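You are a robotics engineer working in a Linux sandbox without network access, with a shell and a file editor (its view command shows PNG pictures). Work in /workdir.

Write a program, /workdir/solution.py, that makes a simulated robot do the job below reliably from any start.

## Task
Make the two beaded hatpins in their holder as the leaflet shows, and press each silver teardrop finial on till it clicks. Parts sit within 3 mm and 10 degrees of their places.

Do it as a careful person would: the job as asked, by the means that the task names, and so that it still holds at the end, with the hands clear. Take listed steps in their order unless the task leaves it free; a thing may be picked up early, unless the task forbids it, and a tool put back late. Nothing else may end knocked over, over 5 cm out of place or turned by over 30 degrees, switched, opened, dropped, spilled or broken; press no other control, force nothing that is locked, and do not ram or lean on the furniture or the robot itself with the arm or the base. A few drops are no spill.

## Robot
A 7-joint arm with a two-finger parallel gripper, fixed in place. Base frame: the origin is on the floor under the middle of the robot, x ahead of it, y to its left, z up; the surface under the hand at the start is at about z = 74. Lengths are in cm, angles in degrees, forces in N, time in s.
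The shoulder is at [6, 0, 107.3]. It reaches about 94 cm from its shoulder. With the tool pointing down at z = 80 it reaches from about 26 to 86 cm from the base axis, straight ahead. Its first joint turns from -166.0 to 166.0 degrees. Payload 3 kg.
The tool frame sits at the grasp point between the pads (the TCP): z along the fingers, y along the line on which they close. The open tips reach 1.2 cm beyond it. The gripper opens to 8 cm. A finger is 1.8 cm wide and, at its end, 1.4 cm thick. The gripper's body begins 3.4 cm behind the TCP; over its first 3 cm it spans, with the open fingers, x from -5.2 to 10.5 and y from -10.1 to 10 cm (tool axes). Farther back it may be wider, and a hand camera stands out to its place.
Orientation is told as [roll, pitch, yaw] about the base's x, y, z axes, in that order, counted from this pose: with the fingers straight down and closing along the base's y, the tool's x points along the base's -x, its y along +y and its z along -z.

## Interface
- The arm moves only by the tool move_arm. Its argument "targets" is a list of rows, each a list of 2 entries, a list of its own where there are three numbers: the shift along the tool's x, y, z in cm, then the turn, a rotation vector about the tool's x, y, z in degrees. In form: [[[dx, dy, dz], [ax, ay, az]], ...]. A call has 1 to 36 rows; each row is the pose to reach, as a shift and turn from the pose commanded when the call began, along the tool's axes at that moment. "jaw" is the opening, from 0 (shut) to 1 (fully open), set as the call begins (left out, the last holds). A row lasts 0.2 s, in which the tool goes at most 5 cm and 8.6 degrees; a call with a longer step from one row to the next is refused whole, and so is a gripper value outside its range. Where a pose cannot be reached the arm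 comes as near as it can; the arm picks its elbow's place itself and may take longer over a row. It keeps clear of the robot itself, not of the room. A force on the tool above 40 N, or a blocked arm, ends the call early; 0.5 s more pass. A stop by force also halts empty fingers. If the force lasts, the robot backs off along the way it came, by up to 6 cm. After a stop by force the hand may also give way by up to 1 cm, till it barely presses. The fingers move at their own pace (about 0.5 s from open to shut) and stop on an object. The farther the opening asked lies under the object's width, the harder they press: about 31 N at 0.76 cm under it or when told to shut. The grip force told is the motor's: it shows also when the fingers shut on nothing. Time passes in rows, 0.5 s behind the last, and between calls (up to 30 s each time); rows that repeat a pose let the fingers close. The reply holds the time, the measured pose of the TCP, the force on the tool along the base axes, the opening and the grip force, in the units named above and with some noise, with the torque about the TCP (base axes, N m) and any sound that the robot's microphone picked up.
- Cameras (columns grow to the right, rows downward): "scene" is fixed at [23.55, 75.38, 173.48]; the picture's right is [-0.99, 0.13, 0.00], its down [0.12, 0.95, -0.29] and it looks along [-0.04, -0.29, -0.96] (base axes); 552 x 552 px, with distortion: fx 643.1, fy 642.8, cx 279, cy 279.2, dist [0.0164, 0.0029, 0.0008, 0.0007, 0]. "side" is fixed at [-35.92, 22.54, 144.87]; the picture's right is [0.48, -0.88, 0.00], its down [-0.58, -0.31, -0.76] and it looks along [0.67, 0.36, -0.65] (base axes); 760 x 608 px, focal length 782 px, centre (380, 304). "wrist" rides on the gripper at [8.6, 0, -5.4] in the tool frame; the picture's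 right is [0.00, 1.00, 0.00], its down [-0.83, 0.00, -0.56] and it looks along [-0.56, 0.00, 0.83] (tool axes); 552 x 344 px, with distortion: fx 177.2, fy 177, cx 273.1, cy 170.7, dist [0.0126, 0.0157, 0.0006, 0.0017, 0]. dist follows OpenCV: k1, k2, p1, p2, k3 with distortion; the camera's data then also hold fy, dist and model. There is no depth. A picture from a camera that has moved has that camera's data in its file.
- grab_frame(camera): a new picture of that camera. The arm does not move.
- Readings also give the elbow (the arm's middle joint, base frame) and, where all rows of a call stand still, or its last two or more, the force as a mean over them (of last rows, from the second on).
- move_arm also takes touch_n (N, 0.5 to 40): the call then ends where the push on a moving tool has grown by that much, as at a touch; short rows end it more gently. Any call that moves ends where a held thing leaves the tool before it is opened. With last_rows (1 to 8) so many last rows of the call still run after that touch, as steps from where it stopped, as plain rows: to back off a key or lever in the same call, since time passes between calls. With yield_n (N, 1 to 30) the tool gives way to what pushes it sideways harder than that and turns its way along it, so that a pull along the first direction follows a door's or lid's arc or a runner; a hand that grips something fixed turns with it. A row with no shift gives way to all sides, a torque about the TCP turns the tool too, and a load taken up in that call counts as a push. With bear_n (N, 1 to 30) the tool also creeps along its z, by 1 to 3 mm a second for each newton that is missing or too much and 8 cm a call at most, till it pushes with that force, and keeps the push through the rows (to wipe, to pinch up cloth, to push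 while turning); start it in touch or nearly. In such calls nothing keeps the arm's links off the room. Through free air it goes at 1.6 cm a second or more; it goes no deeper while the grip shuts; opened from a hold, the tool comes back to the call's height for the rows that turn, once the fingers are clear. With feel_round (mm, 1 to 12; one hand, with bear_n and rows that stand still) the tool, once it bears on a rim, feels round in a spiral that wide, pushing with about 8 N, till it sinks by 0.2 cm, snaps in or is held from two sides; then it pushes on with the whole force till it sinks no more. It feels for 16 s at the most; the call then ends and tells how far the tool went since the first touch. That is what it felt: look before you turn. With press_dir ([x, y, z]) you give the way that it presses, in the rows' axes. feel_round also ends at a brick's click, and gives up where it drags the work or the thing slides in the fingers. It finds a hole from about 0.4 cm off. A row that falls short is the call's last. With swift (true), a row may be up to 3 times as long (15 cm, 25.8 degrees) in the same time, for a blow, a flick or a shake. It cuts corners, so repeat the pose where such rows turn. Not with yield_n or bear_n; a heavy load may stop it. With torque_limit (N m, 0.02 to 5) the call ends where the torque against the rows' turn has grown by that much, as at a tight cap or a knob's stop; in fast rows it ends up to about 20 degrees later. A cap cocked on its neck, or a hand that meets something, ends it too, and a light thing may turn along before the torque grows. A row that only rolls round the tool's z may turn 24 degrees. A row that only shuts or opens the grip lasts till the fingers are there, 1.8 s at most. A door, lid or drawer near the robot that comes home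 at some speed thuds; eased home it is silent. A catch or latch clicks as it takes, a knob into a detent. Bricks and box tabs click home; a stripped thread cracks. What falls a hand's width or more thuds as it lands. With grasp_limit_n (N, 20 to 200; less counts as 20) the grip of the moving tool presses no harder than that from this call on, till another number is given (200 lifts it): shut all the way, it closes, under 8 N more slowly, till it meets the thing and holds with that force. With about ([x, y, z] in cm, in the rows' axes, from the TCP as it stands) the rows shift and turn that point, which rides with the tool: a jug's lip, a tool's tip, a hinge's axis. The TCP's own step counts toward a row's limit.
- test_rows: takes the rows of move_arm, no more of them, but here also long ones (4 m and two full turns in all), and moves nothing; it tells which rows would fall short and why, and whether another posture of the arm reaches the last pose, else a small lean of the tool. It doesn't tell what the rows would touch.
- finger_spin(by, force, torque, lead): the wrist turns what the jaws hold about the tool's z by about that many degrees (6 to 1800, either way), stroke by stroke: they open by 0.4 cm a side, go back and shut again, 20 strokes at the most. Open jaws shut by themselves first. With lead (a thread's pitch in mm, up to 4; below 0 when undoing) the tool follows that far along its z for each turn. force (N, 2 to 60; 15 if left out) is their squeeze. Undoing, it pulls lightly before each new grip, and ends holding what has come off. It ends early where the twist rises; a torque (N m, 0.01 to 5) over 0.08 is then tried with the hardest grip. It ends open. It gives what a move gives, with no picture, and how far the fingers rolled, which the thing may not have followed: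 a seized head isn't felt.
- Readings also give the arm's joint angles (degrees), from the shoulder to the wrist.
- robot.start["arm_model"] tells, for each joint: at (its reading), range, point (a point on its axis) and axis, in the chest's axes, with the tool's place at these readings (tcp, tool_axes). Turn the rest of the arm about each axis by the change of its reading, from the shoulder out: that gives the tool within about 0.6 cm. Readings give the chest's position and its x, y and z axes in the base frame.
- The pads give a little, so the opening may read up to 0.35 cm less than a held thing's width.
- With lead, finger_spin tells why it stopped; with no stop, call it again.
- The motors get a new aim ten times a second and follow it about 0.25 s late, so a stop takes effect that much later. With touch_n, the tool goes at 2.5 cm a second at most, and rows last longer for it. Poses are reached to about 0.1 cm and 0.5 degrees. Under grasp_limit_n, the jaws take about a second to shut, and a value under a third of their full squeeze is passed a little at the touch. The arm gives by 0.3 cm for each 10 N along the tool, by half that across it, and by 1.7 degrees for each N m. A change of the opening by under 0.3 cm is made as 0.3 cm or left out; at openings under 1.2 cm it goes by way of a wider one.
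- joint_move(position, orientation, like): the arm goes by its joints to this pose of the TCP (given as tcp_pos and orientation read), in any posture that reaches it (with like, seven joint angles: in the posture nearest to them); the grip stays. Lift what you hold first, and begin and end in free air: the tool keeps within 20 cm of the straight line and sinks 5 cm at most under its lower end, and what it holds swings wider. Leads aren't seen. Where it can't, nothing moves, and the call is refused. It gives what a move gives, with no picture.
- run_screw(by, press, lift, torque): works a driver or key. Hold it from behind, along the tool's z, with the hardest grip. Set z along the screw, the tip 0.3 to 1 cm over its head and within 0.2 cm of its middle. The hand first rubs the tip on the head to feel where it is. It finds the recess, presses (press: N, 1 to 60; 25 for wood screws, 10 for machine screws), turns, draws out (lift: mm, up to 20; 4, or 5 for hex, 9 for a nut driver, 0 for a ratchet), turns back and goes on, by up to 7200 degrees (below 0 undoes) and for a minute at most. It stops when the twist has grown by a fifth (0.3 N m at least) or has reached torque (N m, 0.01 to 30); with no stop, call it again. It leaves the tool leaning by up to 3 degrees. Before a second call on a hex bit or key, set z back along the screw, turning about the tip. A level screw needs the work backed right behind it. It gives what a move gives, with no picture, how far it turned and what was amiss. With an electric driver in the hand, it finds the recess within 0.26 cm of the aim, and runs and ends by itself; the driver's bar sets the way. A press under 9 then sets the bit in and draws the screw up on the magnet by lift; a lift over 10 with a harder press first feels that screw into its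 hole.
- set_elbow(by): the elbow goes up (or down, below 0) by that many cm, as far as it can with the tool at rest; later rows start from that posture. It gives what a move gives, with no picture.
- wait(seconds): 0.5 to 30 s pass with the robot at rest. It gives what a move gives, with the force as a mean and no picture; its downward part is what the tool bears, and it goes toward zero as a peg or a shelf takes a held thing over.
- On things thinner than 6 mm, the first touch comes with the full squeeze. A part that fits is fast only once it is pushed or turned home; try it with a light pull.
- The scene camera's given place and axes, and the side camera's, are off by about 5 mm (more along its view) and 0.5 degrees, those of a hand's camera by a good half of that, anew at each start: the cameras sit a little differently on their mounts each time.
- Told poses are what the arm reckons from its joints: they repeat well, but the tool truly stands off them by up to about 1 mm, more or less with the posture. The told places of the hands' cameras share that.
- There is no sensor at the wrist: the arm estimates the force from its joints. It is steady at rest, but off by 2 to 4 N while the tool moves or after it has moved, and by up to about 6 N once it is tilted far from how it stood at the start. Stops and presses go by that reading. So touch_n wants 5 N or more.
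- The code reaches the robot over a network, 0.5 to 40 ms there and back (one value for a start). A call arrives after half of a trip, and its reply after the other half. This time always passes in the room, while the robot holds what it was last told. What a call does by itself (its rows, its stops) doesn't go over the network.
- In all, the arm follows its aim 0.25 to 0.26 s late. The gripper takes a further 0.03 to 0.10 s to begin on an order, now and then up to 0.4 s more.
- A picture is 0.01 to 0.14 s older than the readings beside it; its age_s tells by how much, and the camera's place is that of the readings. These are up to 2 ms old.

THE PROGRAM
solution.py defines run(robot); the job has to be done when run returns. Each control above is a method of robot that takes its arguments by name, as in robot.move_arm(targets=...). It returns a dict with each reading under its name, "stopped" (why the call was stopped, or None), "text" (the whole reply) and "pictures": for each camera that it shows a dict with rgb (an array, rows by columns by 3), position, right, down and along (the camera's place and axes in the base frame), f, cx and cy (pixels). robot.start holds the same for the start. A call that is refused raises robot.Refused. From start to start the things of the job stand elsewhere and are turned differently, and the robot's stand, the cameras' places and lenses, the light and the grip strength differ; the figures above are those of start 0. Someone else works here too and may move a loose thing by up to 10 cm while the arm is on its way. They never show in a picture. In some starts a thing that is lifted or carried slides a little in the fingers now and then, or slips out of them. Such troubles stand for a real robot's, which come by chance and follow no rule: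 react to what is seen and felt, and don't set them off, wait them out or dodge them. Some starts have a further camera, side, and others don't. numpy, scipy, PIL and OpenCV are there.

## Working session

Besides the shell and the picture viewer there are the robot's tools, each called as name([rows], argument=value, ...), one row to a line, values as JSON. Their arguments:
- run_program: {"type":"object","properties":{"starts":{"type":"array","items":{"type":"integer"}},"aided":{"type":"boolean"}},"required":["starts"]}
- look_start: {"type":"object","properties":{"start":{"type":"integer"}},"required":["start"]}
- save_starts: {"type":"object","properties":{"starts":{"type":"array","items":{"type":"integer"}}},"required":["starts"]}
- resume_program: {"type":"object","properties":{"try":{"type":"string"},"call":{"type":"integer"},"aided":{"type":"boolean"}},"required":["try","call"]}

Start 0 reads:
clock: 0.0
tcp_pos: [21.39, 45.38, 108.74]
orientation: [-0.2, 0.0, 0.2]
ft_force: [0.0, 0.0, 0.0]
ft_torque: [0.0, 0.0, 0.0]
opening: 8.0
grip_force: 0.1
joint angles: [70.7, -12.3, 0.5, 129.9, 0.0, 62.6, 71.0]
elbow: [6.42, 1.28, 139.9]
chest position: [-0.0, -0.0, 107.29]
chest axes: [[1.0, 0.0004, 0.0], [-0.0004, 1.0, 0.0], [0.0, 0.0, 1.0]]
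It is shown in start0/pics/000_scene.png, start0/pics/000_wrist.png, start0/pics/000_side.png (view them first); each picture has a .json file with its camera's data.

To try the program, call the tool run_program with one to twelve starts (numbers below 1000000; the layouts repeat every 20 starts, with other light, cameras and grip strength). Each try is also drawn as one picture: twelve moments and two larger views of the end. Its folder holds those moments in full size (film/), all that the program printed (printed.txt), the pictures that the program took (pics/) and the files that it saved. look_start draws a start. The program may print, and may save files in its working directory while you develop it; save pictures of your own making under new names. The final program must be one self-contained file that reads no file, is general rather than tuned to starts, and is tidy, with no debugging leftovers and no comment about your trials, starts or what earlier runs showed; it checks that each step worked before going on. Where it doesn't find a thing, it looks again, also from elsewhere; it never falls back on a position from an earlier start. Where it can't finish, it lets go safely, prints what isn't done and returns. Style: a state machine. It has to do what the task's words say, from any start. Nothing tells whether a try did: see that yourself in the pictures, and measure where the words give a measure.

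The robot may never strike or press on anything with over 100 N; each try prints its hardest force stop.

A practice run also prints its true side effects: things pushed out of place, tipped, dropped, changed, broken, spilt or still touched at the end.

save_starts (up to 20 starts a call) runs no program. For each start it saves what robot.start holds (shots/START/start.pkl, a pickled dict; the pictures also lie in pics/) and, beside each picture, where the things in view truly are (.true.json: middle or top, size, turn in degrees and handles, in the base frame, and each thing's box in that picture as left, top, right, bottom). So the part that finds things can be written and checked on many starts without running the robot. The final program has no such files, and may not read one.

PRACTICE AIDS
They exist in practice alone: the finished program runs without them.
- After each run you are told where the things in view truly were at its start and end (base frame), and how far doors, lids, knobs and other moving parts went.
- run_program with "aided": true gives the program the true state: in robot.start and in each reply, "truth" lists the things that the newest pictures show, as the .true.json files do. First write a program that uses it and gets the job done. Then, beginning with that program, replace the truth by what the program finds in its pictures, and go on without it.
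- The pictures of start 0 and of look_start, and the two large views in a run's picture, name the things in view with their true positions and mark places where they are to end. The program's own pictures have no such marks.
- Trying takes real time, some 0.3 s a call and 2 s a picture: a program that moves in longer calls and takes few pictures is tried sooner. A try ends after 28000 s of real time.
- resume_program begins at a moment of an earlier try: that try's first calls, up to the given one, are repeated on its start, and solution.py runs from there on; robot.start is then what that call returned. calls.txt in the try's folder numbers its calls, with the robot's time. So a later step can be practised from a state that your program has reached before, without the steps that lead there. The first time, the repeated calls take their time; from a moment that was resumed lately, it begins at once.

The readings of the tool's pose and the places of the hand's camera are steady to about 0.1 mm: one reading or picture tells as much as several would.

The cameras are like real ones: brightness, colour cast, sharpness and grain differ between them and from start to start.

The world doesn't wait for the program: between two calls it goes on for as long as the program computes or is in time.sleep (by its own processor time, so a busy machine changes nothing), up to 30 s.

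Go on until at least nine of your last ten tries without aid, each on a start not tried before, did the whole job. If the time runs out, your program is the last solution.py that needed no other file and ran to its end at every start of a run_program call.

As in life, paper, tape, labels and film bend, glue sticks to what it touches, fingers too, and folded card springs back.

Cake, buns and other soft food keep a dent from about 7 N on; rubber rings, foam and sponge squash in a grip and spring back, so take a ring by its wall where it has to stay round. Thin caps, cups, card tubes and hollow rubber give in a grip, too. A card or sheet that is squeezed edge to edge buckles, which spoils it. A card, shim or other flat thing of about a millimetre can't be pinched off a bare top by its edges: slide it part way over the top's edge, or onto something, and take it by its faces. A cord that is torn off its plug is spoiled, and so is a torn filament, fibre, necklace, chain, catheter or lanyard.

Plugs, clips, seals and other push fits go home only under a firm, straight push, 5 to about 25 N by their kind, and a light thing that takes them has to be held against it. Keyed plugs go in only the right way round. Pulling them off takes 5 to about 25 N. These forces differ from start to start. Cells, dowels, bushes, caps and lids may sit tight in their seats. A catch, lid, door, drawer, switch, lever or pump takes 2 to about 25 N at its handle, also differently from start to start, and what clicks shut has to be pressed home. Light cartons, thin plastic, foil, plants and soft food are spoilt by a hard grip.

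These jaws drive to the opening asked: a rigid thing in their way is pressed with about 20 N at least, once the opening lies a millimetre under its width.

```bash
cd /workdir; ls -laR . | head -50; cat start0/pics/*.json; nproc; python3 -V
```

```text
.:
total 16
drwxr-xr-x  4 agent agent 4096 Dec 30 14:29 .
drwxr-xr-x 22 root  root  4096 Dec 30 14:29 ..
drwxr-xr-x  2 agent agent 4096 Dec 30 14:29 pics
drwxr-xr-x  3 agent agent 4096 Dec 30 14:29 start0

./pics:
total 8
drwxr-xr-x 2 agent agent 4096 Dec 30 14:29 .
drwxr-xr-x 4 agent agent 4096 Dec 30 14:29 ..

./start0:
total 12
drwxr-xr-x 3 agent agent 4096 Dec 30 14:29 .
drwxr-xr-x 4 agent agent 4096 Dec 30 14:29 ..
drwxr-xr-x 2 agent agent 4096 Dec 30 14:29 pics

./start0/pics:
total 1372
drwxr-xr-x 2 agent agent   4096 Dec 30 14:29 .
drwxr-xr-x 3 agent agent   4096 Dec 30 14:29 ..
-rw-r--r-- 1 agent agent    273 Jan  1  1970 000_scene.json
-rw-r--r-- 1 agent agent 467043 Jan  1  1970 000_scene.png
-rw-r--r-- 1 agent agent    195 Jan  1  1970 000_side.json
-rw-r--r-- 1 agent agent 651082 Jan  1  1970 000_side.png
-rw-r--r-- 1 agent agent    272 Jan  1  1970 000_wrist.json
-rw-r--r-- 1 agent agent 259314 Jan  1  1970 000_wrist.png
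{"position": [23.55, 75.38, 173.48], "right": [-0.9916, 0.1297, 0.0], "down": [0.1239, 0.9475, -0.2948], "along": [-0.0382, -0.2923, -0.9556], "f": 643.1, "cx": 279.0, "cy": 279.2, "fy": 642.8, "dist": [0.0164, 0.0029, 0.0008, 0.0007, 0], "model": "radial", "age_s": 0.073}{"position": [-35.92, 22.54, 144.87], "right": [0.4765, -0.8792, 0.0], "down": [-0.5751, -0.3117, -0.7564], "along": [0.665, 0.3604, -0.6541], "f": 781.6, "cx": 380.0, "cy": 304.0, "age_s": 0.09}{"position": [12.86, 45.43, 114.18], "right": [-0.0026, 1.0, -0.0043], "down": [0.8271, 0.0045, 0.5621], "along": [0.5621, -0.0021, -0.8271], "f": 177.2, "cx": 273.1, "cy": 170.7, "fy": 177.0, "dist": [0.0126, 0.0157, 0.0006, 0.0017, 0], "model": "radial", "age_s": 0.037}2
Python 3.13.15
```

View /workdir/start0/pics/000_scene.png

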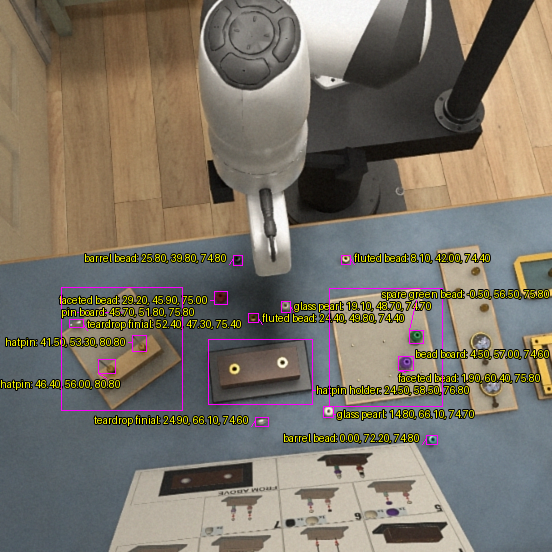

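View /workdir/start0/pics/000_wrist.png

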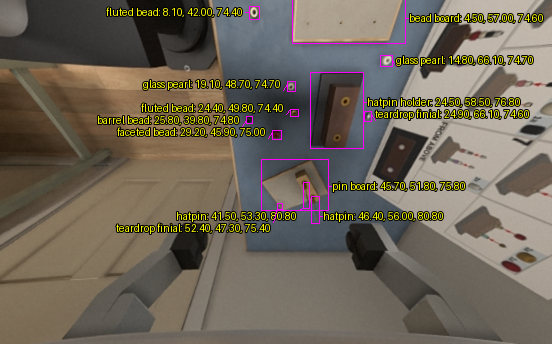

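View /workdir/start0/pics/000_side.png

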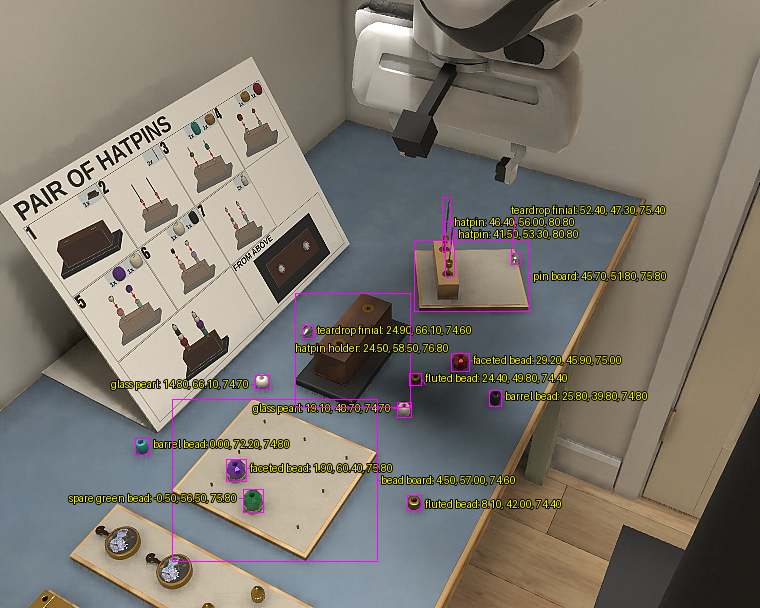

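save_starts(starts=[0,1,2,3,4,5,6,7,8,9,10,11,12,13,14,15,16,17,18,19])

```text
shots/0: start.pkl, pics/000_scene.true.json, pics/000_wrist.true.json, pics/000_side.true.json
shots/1: start.pkl, pics/000_scene.true.json, pics/000_wrist.true.json, pics/000_side.true.json
shots/2: start.pkl, pics/000_scene.true.json, pics/000_wrist.true.json, pics/000_side.true.json
shots/3: start.pkl, pics/000_scene.true.json, pics/000_wrist.true.json, pics/000_side.true.json
shots/4: start.pkl, pics/000_scene.true.json, pics/000_wrist.true.json, pics/000_side.true.json
shots/5: start.pkl, pics/000_scene.true.json, pics/000_wrist.true.json, pics/000_side.true.json
shots/6: start.pkl, pics/000_scene.true.json, pics/000_wrist.true.json, pics/000_side.true.json
shots/7: start.pkl, pics/000_scene.true.json, pics/000_wrist.true.json, pics/000_side.true.json
shots/8: start.pkl, pics/000_scene.true.json, pics/000_wrist.true.json, pics/000_side.true.json
shots/9: start.pkl, pics/000_scene.true.json, pics/000_wrist.true.json, pics/000_side.true.json
shots/10: start.pkl, pics/000_scene.true.json, pics/000_wrist.true.json, pics/000_side.true.json
shots/11: start.pkl, pics/000_scene.true.json, pics/000_wrist.true.json, pics/000_side.true.json
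shots/12: start.pkl, pics/000_scene.true.json, pics/000_wrist.true.json, pics/000_side.true.json
shots/13: start.pkl, pics/000_scene.true.json, pics/000_wrist.true.json, pics/000_side.true.json
shots/14: start.pkl, pics/000_scene.true.json, pics/000_wrist.true.json, pics/000_side.true.json
shots/15: start.pkl, pics/000_scene.true.json, pics/000_wrist.true.json, pics/000_side.true.json
shots/16: start.pkl, pics/000_scene.true.json, pics/000_wrist.true.json, pics/000_side.true.json
shots/17: start.pkl, pics/000_scene.true.json, pics/000_wrist.true.json, pics/000_side.true.json
shots/18: start.pkl, pics/000_scene.true.json, pics/000_wrist.true.json, pics/000_side.true.json
shots/19: start.pkl, pics/000_scene.true.json, pics/000_wrist.true.json, pics/000_side.true.json
```

```bash
cd /workdir; ls shots/0 shots/0/pics; python3 -c "
import pickle,json
s=pickle.load(open('shots/0/start.pkl','rb'))
for k,v in s.items():
    if k=='pictures':
        for c,p in v.items(): print(c,{a:(b if a!='rgb' else b.shape) for a,b in p.items()})
    else: print(k,v)
print(open('shots/0/pics/000_scene.true.json').read())
"; pip list 2>/dev/null; free -g
```

```text
shots/0:
pics
start.pkl

shots/0/pics:
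000_scene.json
000_scene.png
000_scene.true.json
000_side.json
000_side.png
000_side.true.json
000_wrist.json
000_wrist.png
000_wrist.true.json
stopped None
text clock: 0.0
tcp_pos: [21.39, 45.38, 108.74]
orientation: [-0.2, 0.0, 0.2]
ft_force: [0.0, 0.0, 0.0]
ft_torque: [0.0, 0.0, 0.0]
opening: 8.0
grip_force: 0.1
joint angles: [70.7, -12.3, 0.5, 129.9, 0.0, 62.6, 71.0]
elbow: [6.42, 1.28, 139.9]
chest position: [-0.0, -0.0, 107.29]
chest axes: [[1.0, 0.0004, 0.0], [-0.0004, 1.0, 0.0], [0.0, 0.0, 1.0]]
clock 0.0
tcp_pos [21.39, 45.38, 108.74]
orientation [-0.2, 0.0, 0.2]
ft_force [0.0, 0.0, 0.0]
ft_torque [0.0, 0.0, 0.0]
opening 8.0
grip_force 0.1
joint angles [70.7, -12.3, 0.5, 129.9, 0.0, 62.6, 71.0]
elbow [6.42, 1.28, 139.9]
chest position [-0.0, -0.0, 107.29]
chest axes [[1.0, 0.0004, 0.0], [-0.0004, 1.0, 0.0], [0.0, 0.0, 1.0]]
scene {'position': array([ 23.55,  75.38, 173.48]), 'right': array([-0.9916,  0.1297,  0.    ]), 'down': array([ 0.1239,  0.9475, -0.2948]), 'along': array([-0.0382, -0.2923, -0.9556]), 'f': 643.1, 'cx': 279.0, 'cy': 279.2, 'fy': 642.8, 'dist': array([0.0164, 0.0029, 0.0008, 0.0007, 0.    ]), 'model': 'radial', 'age_s': 0.073, 'rgb': (552, 552, 3)}
wrist {'position': array([ 12.86,  45.43, 114.18]), 'right': array([-0.0026,  1.    , -0.0043]), 'down': array([0.8271, 0.0045, 0.5621]), 'along': array([ 0.5621, -0.0021, -0.8271]), 'f': 177.2, 'cx': 273.1, 'cy': 170.7, 'fy': 177.0, 'dist': array([0.0126, 0.0157, 0.0006, 0.0017, 0.    ]), 'model': 'radial', 'age_s': 0.037, 'rgb': (344, 552, 3)}
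side {'position': array([-35.92,  22.54, 144.87]), 'right': array([ 0.4765, -0.8792,  0.    ]), 'down': array([-0.5751, -0.3117, -0.7564]), 'along': array([ 0.665 ,  0.3604, -0.6541]), 'f': 781.6, 'cx': 380.0, 'cy': 304.0, 'age_s': 0.09, 'rgb': (608, 760, 3)}
arm_model {'at': [70.75, -12.32, 0.47, 129.88, 0.02, 62.64, 71.02], 'range': [[-164.0, 164.0], [-99.0, 99.0], [-164.0, 164.0], [6.0, 174.0], [-164.0, 164.0], [-33.0, 179.0], [-209.0, 119.0]], 'point': [[6.0, 0.0, 0.0], [6.0, 0.0, 0.0], [3.78, -6.37, 30.87], [6.37, 1.27, 32.63], [18.58, 37.1, 22.18], [18.58, 37.1, 22.18], [21.42, 45.39, 11.45]], 'axis': [[0.0, 0.0, 1.0], [-0.9441, 0.3297, 0.0], [-0.0704, -0.2014, 0.977], [-0.9467, 0.3221, -0.0018], [0.2863, 0.839, -0.4627], [-0.9466, 0.3223, -0.0014], [0.0002, -0.0038, -1.0]], 'slides': [False, False, False, False, False, False, False], 'tcp': [21.42, 45.35, 1.45], 'tool_axes': [[-1.0, -0.0031, -0.0002], [-0.0031, 1.0, -0.0038], [0.0002, -0.0038, -1.0]]}
{"time_s": 0.0, "things": [{"name": "hatpin", "centre": [41.5, 53.3, 80.8], "size": [1.0, 1.0, 11.3], "yaw": 119.0, "tilt": 2, "foot_top_z": [75.2, 86.5], "box": [132, 335, 146, 351]}, {"name": "fluted bead", "centre": [24.4, 49.8, 74.4], "size": [1.5, 1.5, 0.9], "yaw": 83.0, "tilt": 0, "foot_top_z": [74.0, 74.9], "box": [248, 313, 258, 322]}, {"name": "faceted bead", "centre": [29.2, 45.9, 75.0], "size": [2.2, 2.2, 2.0], "yaw": -8.0, "tilt": 0, "foot_top_z": [74.0, 76.0], "box": [214, 291, 227, 304]}, {"name": "glass pearl", "centre": [14.8, 66.1, 74.7], "size": [1.6, 1.6, 1.4], "yaw": -19.0, "tilt": 0, "foot_top_z": [74.0, 75.4], "box": [323, 406, 333, 417]}, {"name": "barrel bead", "centre": [25.8, 39.8, 74.8], "size": [1.4, 1.4, 1.6], "yaw": 153.0, "tilt": 0, "foot_top_z": [74.0, 75.6], "box": [233, 255, 242, 265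]}, {"name": "hatpin", "centre": [46.4, 56.0, 80.8], "size": [1.0, 1.0, 11.3], "yaw": 119.0, "tilt": 2, "foot_top_z": [75.2, 86.5], "box": [98, 359, 115, 373]}, {"name": "barrel bead", "centre": [0.0, 72.2, 74.8], "size": [1.4, 1.4, 1.6], "yaw": -6.0, "tilt": 0, "foot_top_z": [74.0, 75.6], "box": [426, 435, 437, 444]}, {"name": "fluted bead", "centre": [8.1, 42.0, 74.4], "size": [1.5, 1.5, 0.9], "yaw": 149.0, "tilt": 0, "foot_top_z": [74.0, 74.9], "box": [341, 255, 350, 264]}, {"name": "faceted bead", "centre": [1.9, 60.4, 75.8], "size": [2.2, 2.2, 2.0], "yaw": -19.0, "tilt": 0, "foot_top_z": [74.8, 76.8], "box": [398, 356, 413, 370]}, {"name": "glass pearl", "centre": [19.1, 48.7, 74.7], "size": [1.6, 1.6, 1.4], "yaw": -90.0, "tilt": 0, "foot_top_z": [74.0, 75.4], "box": [281, 301, 290, 312]}, {"name": "teardrop finial", "centre": [52.4, 47.3, 75.4], "size": [1.2, 1.2, 2.0], "yaw": 9.0, "tilt": 90, "foot_top_z": [74.8, 76.0], "box": [69, 319, 83, 327]}, {"name": "teardrop finial", "centre": [24.9, 66.1, 74.6], "size": [1.2, 1.2, 2.0], "yaw": -176.0, "tilt": 90, "foot_top_z": [74.0, 75.2], "box": [255, 417, 268, 426]}, {"name": "hatpin holder", "centre": [24.5, 58.5, 76.8], "size": [15.6, 8.2, 5.6], "yaw": 0.0, "tilt": 0, "foot_top_z": [74.0, 79.6], "box": [208, 339, 312, 404]}, {"name": "bead board", "centre": [4.5, 57.0, 74.6], "size": [15.0, 17.0, 1.3], "yaw": 0.0, "tilt": 0, "foot_top_z": [74.0, 75.3], "box": [329, 288, 442, 406]}, {"name": "spare green bead", "centre": [-0.5, 56.5, 75.8], "size": [2.2, 2.2, 2.0], "yaw": 90.0, "tilt": 0, "foot_top_z": [74.8, 76.8], "box": [409, 330, 423, 343]}, {"name": "pin board", "centre": [45.7, 51.8, 75.8], "size": [13.0, 15.0, 3.6], "yaw": 29.0, "tilt": 0, "foot_top_z": [74.0, 77.6], "box": [61, 287, 182, 410]}]}
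               total        used        free      shared  buff/cache   available
Mem:               3           0           3           0           0           3
Swap:              0           0           0
```

```bash
cd /workdir; python3 -c "
import pickle,json,numpy as np
for i in range(20):
    s=pickle.load(open(f'shots/{i}/start.pkl','rb'))
    print('==',i,s['tcp_pos'],s['orientation'],s['joint angles'],s['chest position'],s['arm_model']['point'][0])
    for c,p in s['pictures'].items(): print('   ',c,p['position'],p['along'],p['f'],p['rgb'].shape,p.get('model'),p.get('dist'))
"; python3 -c "
import pkgutil; print([m.name for m in pkgutil.iter_modules() if 'site-packages' in str(m.module_finder)])"; python3 -c "import cv2,scipy,numpy;print(cv2.__version__,scipy.__version__,numpy.__version__)"
```

```text
== 0 [21.39, 45.38, 108.74] [-0.2, 0.0, 0.2] [70.7, -12.3, 0.5, 129.9, 0.0, 62.6, 71.0] [-0.0, -0.0, 107.29] [6.0, 0.0, 0.0]
    scene [ 23.55  75.38 173.48] [-0.0382 -0.2923 -0.9556] 643.1 (552, 552, 3) radial [0.0164 0.0029 0.0008 0.0007 0.    ]
    wrist [ 12.86  45.43 114.18] [ 0.5621 -0.0021 -0.8271] 177.2 (344, 552, 3) radial [0.0126 0.0157 0.0006 0.0017 0.    ]
    side [-35.92  22.54 144.87] [ 0.665   0.3604 -0.6541] 781.6 (608, 760, 3) None None
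== 1 [8.85, 54.38, 105.87] [0.0, 0.0, 0.0] [84.4, 0.2, 2.6, 120.2, 0.0, 59.6, 86.9] [-0.01, -0.01, 107.28] [6.0, 0.0, 0.0]
    scene [ 27.02  18.19 177.99] [ 0.0196  0.2225 -0.9747] 656.7 (552, 552, 3) radial [0.0164 0.0029 0.0008 0.0007 0.    ]
    wrist [  0.31  54.26 111.34] [ 0.5622  0.0009 -0.827 ] 177.2 (344, 552, 3) radial [0.0126 0.0157 0.0006 0.0017 0.    ]
    side [-48.07  31.84 137.1 ] [ 0.8208  0.1321 -0.5557] 764.7 (608, 760, 3) None None
== 2 [30.18, 47.16, 109.34] [0.0, 0.0, -0.1] [60.8, -4.0, 2.1, 119.9, 0.1, 64.1, 62.8] [-0.02, -0.01, 107.3] [6.0, 0.0, 0.0]
    scene [ -4.55  57.66 167.75] [ 0.2767 -0.0465 -0.9598] 658.3 (552, 552, 3) radial [0.0164 0.0029 0.0008 0.0007 0.    ]
    wrist [ 21.42  47.19 114.74] [ 0.561  -0.     -0.8278] 177.2 (344, 552, 3) radial [0.0126 0.0157 0.0006 0.0017 0.    ]
    side [-54.11  41.59 120.58] [ 0.8764  0.1915 -0.4419] 697.6 (608, 760, 3) None None
== 3 [12.36, 39.74, 101.7] [0.0, 0.0, 0.0] [78.9, -21.3, 1.9, 149.7, 0.9, 51.6, 80.2] [-0.01, -0.0, 107.3] [6.0, 0.0, 0.0]
    scene [  5.16  38.65 173.5 ] [ 0.2336  0.2796 -0.9313] 646.4 (552, 552, 3) radial [0.0164 0.0029 0.0008 0.0007 0.    ]
    wrist [  3.81  39.83 107.13] [ 0.5615  0.0009 -0.8274] 177.2 (344, 552, 3) radial [0.0126 0.0157 0.0006 0.0017 0.    ]
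    side [-50.52  33.75 135.85] [ 0.8015  0.2345 -0.5501] 808.7 (608, 760, 3) None None
== 4 [13.18, 37.86, 110.3] [0.0, 0.0, -0.1] [78.7, -30.2, 0.5, 143.8, 0.3, 66.5, 79.1] [-0.0, 0.01, 107.31] [6.0, 0.0, 0.0]
    scene [ 21.11   7.29 168.92] [ 0.3335  0.2198 -0.9167] 680.5 (552, 552, 3) radial [0.0164 0.0029 0.0008 0.0007 0.    ]
    wrist [  4.55  37.78 115.73] [ 5.617e-01  4.000e-04 -8.273e-01] 177.2 (344, 552, 3) radial [0.0126 0.0157 0.0006 0.0017 0.    ]
    side [ 15.19  88.89 141.3 ] [ 0.3396 -0.7079 -0.6194] 811.1 (608, 760, 3) None None
== 5 [16.22, 46.8, 109.4] [0.0, 0.0, -0.1] [77.2, -12.7, 0.5, 129.4, 0.1, 63.4, 77.7] [0.0, -0.01, 107.31] [6.0, 0.0, 0.0]
    scene [ 26.4   14.86 177.66] [ 0.1296  0.1202 -0.9843] 699.5 (552, 552, 3) radial [0.0164 0.0029 0.0008 0.0007 0.    ]
    wrist [  7.51  46.76 114.81] [ 0.564  -0.0011 -0.8257] 177.2 (344, 552, 3) radial [0.0126 0.0157 0.0006 0.0017 0.    ]
    side [-32.08  20.83 146.11] [ 0.7613  0.1625 -0.6277] 835.2 (608, 760, 3) None None
== 6 [-1.62, 45.04, 101.12] [0.0, 0.0, 0.1] [38.7, -21.6, 59.4, 139.7, 23.1, 54.0, 82.1] [0.02, -0.02, 107.29] [6.0, 0.0, 0.0]
    scene [-44.07  64.32 121.57] [ 0.8777 -0.143  -0.4574] 617.7 (552, 552, 3) radial [0.0164 0.0029 0.0008 0.0007 0.    ]
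    wrist [-10.22  45.15 106.52] [ 0.5619  0.0011 -0.8272] 177.2 (344, 552, 3) radial [0.0126 0.0157 0.0006 0.0017 0.    ]
    side [ 29.66  29.21 173.88] [ 0.0057  0.1677 -0.9858] 718.1 (608, 760, 3) None None
== 7 [21.86, 38.27, 108.36] [0.0, -0.1, 0.1] [66.5, -23.8, 0.9, 141.5, 0.4, 62.3, 67.1] [0.01, 0.01, 107.29] [6.0, 0.0, 0.0]
    scene [ 28.46  42.13 175.92] [ 0.0173  0.1433 -0.9895] 619.9 (552, 552, 3) radial [0.0164 0.0029 0.0008 0.0007 0.    ]
    wrist [ 13.25  38.16 113.75] [ 0.5635  0.0026 -0.8261] 177.2 (344, 552, 3) radial [0.0126 0.0157 0.0006 0.0017 0.    ]
    side [-41.79  32.77 139.73] [ 0.7714  0.2655 -0.5782] 804.6 (608, 760, 3) None None
== 8 [6.63, 45.9, 109.36] [-0.1, 0.0, 0.1] [63.1, -17.8, 24.2, 132.7, 8.0, 63.9, 82.7] [-0.0, 0.0, 107.31] [6.0, 0.0, 0.0]
    scene [-34.94  63.78 159.43] [ 0.5738 -0.1534 -0.8045] 604.4 (552, 552, 3) radial [0.0164 0.0029 0.0008 0.0007 0.    ]
    wrist [ -2.05  45.92 114.8 ] [ 5.622e-01 -1.000e-04 -8.270e-01] 177.2 (344, 552, 3) radial [0.0126 0.0157 0.0006 0.0017 0.    ]
    side [ 63.95  20.76 165.63] [-0.4735  0.3466 -0.8097] 796.7 (608, 760, 3) None None
== 9 [32.02, 45.93, 109.93] [0.0, 0.0, -0.1] [58.6, -4.5, 1.8, 119.6, 0.2, 64.9, 60.4] [-0.0, 0.02, 107.29] [6.0, 0.0, 0.0]
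    scene [ 28.16  10.   176.01] [ 0.1959  0.189  -0.9622] 737.6 (552, 552, 3) radial [0.0164 0.0029 0.0008 0.0007 0.    ]
    wrist [ 23.48  45.89 115.36] [ 0.5621 -0.0021 -0.8271] 177.2 (344, 552, 3) radial [0.0126 0.0157 0.0006 0.0017 0.    ]
    side [-28.51  43.3  134.25] [ 0.8603 -0.1336 -0.492 ] 733.8 (608, 760, 3) None None
== 10 [14.7, 53.78, 109.57] [0.0, 0.0, 0.0] [79.5, -1.5, 1.2, 116.6, 0.0, 64.9, 80.8] [0.0, 0.01, 107.3] [6.0, 0.0, 0.0]
    scene [ 23.79  75.97 175.43] [-0.088  -0.2218 -0.9711] 597.3 (552, 552, 3) radial [0.0164 0.0029 0.0008 0.0007 0.    ]
    wrist [  6.02  53.73 114.98] [ 5.631e-01  3.000e-04 -8.264e-01] 177.2 (344, 552, 3) radial [0.0126 0.0157 0.0006 0.0017 0.    ]
    side [-48.87  23.03 135.64] [ 0.7719  0.3608 -0.5235] 702.3 (608, 760, 3) None None
== 11 [29.4, 39.68, 101.55] [-0.1, 0.1, 0.1] [58.9, -10.8, 0.6, 139.6, 0.2, 51.3, 59.2] [0.0, 0.01, 107.3] [6.0, 0.0, 0.0]
    scene [ 24.36  39.74 170.75] [ 0.0674  0.195  -0.9785] 598.0 (552, 552, 3) radial [0.0164 0.0029 0.0008 0.0007 0.    ]
    wrist [ 20.67  39.74 106.97] [ 5.615e-01 -3.000e-04 -8.275e-01] 177.2 (344, 552, 3) radial [0.0126 0.0157 0.0006 0.0017 0.    ]
    side [-35.06  23.25 123.87] [ 0.8131  0.3607 -0.457 ] 754.1 (608, 760, 3) None None
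== 12 [40.58, 33.86, 99.41] [0.0, 0.0, 0.0] [43.9, -5.1, 0.5, 136.8, 0.0, 48.3, 44.4] [0.02, 0.03, 107.31] [6.0, 0.0, 0.0]
    scene [ 25.11  25.96 175.29] [-0.0116  0.2953 -0.9553] 737.6 (552, 552, 3) radial [0.0164 0.0029 0.0008 0.0007 0.    ]
    wrist [ 31.85  33.78 104.86] [ 0.562   0.0012 -0.8272] 177.2 (344, 552, 3) radial [0.0126 0.0157 0.0006 0.0017 0.    ]
    side [-45.82  29.33 142.11] [ 0.7515  0.2213 -0.6215] 754.3 (608, 760, 3) None None
== 13 [33.93, 44.51, 104.97] [0.0, 0.0, 0.0] [57.9, -2.4, 0.0, 124.8, 0.0, 57.7, 57.9] [0.01, 0.01, 107.3] [6.0, 0.0, 0.0]
    scene [  5.06  68.58 173.61] [ 0.1661 -0.211  -0.9633] 589.2 (552, 552, 3) radial [0.0164 0.0029 0.0008 0.0007 0.    ]
    wrist [ 25.35  44.64 110.39] [ 0.5621  0.     -0.8271] 177.2 (344, 552, 3) radial [0.0126 0.0157 0.0006 0.0017 0.    ]
    side [-44.8   15.34 137.14] [ 0.7708  0.337  -0.5406] 763.0 (608, 760, 3) None None
== 14 [-3.63, 45.0, 103.51] [0.0, 0.0, 0.1] [48.2, -20.3, 51.7, 137.6, 18.9, 56.7, 87.4] [-0.0, 0.01, 107.3] [6.0, 0.0, 0.0]
    scene [ 37.31  23.37 166.84] [-0.2316  0.2766 -0.9327] 689.7 (552, 552, 3) radial [0.0164 0.0029 0.0008 0.0007 0.    ]
    wrist [-12.26  45.09 108.95] [ 5.629e-01  6.000e-04 -8.265e-01] 177.2 (344, 552, 3) radial [0.0126 0.0157 0.0006 0.0017 0.    ]
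    side [-46.35  58.27 132.93] [ 0.8006 -0.1915 -0.5678] 783.9 (608, 760, 3) None None
== 15 [19.66, 42.91, 108.88] [0.0, 0.0, -0.1] [71.4, -17.6, 0.9, 135.0, 0.3, 62.6, 72.2] [-0.0, 0.0, 107.31] [6.0, 0.0, 0.0]
    scene [ 48.45  16.54 179.63] [-0.0186  0.2059 -0.9784] 622.7 (552, 552, 3) radial [0.0164 0.0029 0.0008 0.0007 0.    ]
    wrist [ 10.98  43.   114.3 ] [ 0.561  -0.0012 -0.8279] 177.2 (344, 552, 3) radial [0.0126 0.0157 0.0006 0.0017 0.    ]
    side [-67.93  45.81 141.78] [ 0.9103 -0.1062 -0.4002] 835.2 (608, 760, 3) None None
== 16 [41.13, 24.31, 102.33] [0.0, 0.1, 0.2] [34.0, -17.3, 0.7, 144.9, 0.3, 52.5, 34.2] [-0.01, 0.01, 107.31] [6.0, 0.0, 0.0]
    scene [ 14.8   29.86 171.96] [ 0.032   0.2962 -0.9546] 673.1 (552, 552, 3) radial [0.0164 0.0029 0.0008 0.0007 0.    ]
    wrist [ 32.4   24.31 107.76] [ 0.5594  0.002  -0.8289] 177.2 (344, 552, 3) radial [0.0126 0.0157 0.0006 0.0017 0.    ]
    side [-58.25  29.77 113.44] [ 0.9159  0.2927 -0.2747] 796.0 (608, 760, 3) None None
== 17 [40.87, 17.15, 100.21] [0.0, 0.0, 0.0] [23.8, -22.5, 2.4, 153.1, 1.2, 49.4, 25.2] [-0.01, -0.01, 107.31] [6.0, 0.0, 0.0]
    scene [ 25.22  21.48 172.89] [-0.0036  0.279  -0.9603] 706.7 (552, 552, 3) radial [0.0164 0.0029 0.0008 0.0007 0.    ]
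    wrist [ 32.28  17.21 105.61] [ 5.642e-01  3.000e-04 -8.256e-01] 177.2 (344, 552, 3) radial [0.0126 0.0157 0.0006 0.0017 0.    ]
    side [-43.07  13.2  133.29] [ 0.7698  0.3543 -0.5309] 756.1 (608, 760, 3) None None
== 18 [26.1, 42.14, 104.05] [0.0, 0.0, 0.0] [63.9, -11.8, 0.6, 136.6, 0.1, 55.1, 64.4] [0.01, -0.01, 107.31] [6.0, 0.0, 0.0]
    scene [ 40.48  21.21 170.37] [ 0.1218  0.1174 -0.9856] 646.2 (552, 552, 3) radial [0.0164 0.0029 0.0008 0.0007 0.    ]
    wrist [ 17.48  42.26 109.47] [ 0.5629  0.0017 -0.8266] 177.2 (344, 552, 3) radial [0.0126 0.0157 0.0006 0.0017 0.    ]
    side [ 21.47  91.72 131.58] [ 0.3534 -0.7431 -0.5683] 698.3 (608, 760, 3) None None
== 19 [26.31, 39.68, 102.04] [0.0, 0.0, 0.0] [62.1, -13.8, 0.8, 141.9, 0.3, 51.8, 62.7] [0.01, 0.01, 107.31] [6.0, 0.0, 0.0]
    scene [ 41.42 -47.06 145.68] [ 0.0937  0.8138 -0.5736] 679.4 (552, 552, 3) radial [0.0164 0.0029 0.0008 0.0007 0.    ]
    wrist [ 17.67  39.77 107.44] [ 5.611e-01  3.000e-04 -8.278e-01] 177.2 (344, 552, 3) radial [0.0126 0.0157 0.0006 0.0017 0.    ]
    side [ 16.48  78.11 145.63] [ 0.3464 -0.6118 -0.7111] 656.9 (608, 760, 3) None None
['OpenGL', 'PIL', 'absl', 'etils', 'fsspec', 'glfw', 'importlib_resources', 'mujoco', 'numpy', 'scipy', 'typing_extensions', 'zipp']
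4.12.0 1.16.1 2.3.5
```

```bash
cd /workdir; mkdir -p v; cat > mont.py <<'E'
import cv2,numpy as np,sys
def mont(ims,cols,path=None,size=None):
    if size is None: size=(max(i.shape[1] for i in ims),max(i.shape[0] for i in ims))
    out=[]
    for im in ims:
        s=min(size[0]/im.shape[1],size[1]/im.shape[0])
        if abs(s-1)>1e-3: im=cv2.resize(im,None,fx=s,fy=s,interpolation=cv2.INTER_AREA if s<1 else cv2.INTER_CUBIC)
        if im.ndim==2: im=cv2.cvtColor(im,cv2.COLOR_GRAY2BGR)
        c=np.zeros((size[1],size[0],3),np.uint8); im=im[:size[1],:size[0]]; c[:im.shape[0],:im.shape[1]]=im; out.append(c)
    while len(out)%cols: out.append(np.zeros_like(out[0]))
    m=np.vstack([np.hstack(out[i:i+cols]) for i in range(0,len(out),cols)])
    if path: cv2.imwrite(path,m)
    return m
E
python3 -c "
from mont import *
for k in range(2):
  ims=[cv2.putText(cv2.imread(f'shots/{i}/pics/000_scene.png'),str(i),(5,25),0,0.8,(0,0,255),2) for i in range(k*10,k*10+10)]
  mont(ims,4,f'v/scenes{k}.png',(500,500))
"
```

```text
(no output)
```

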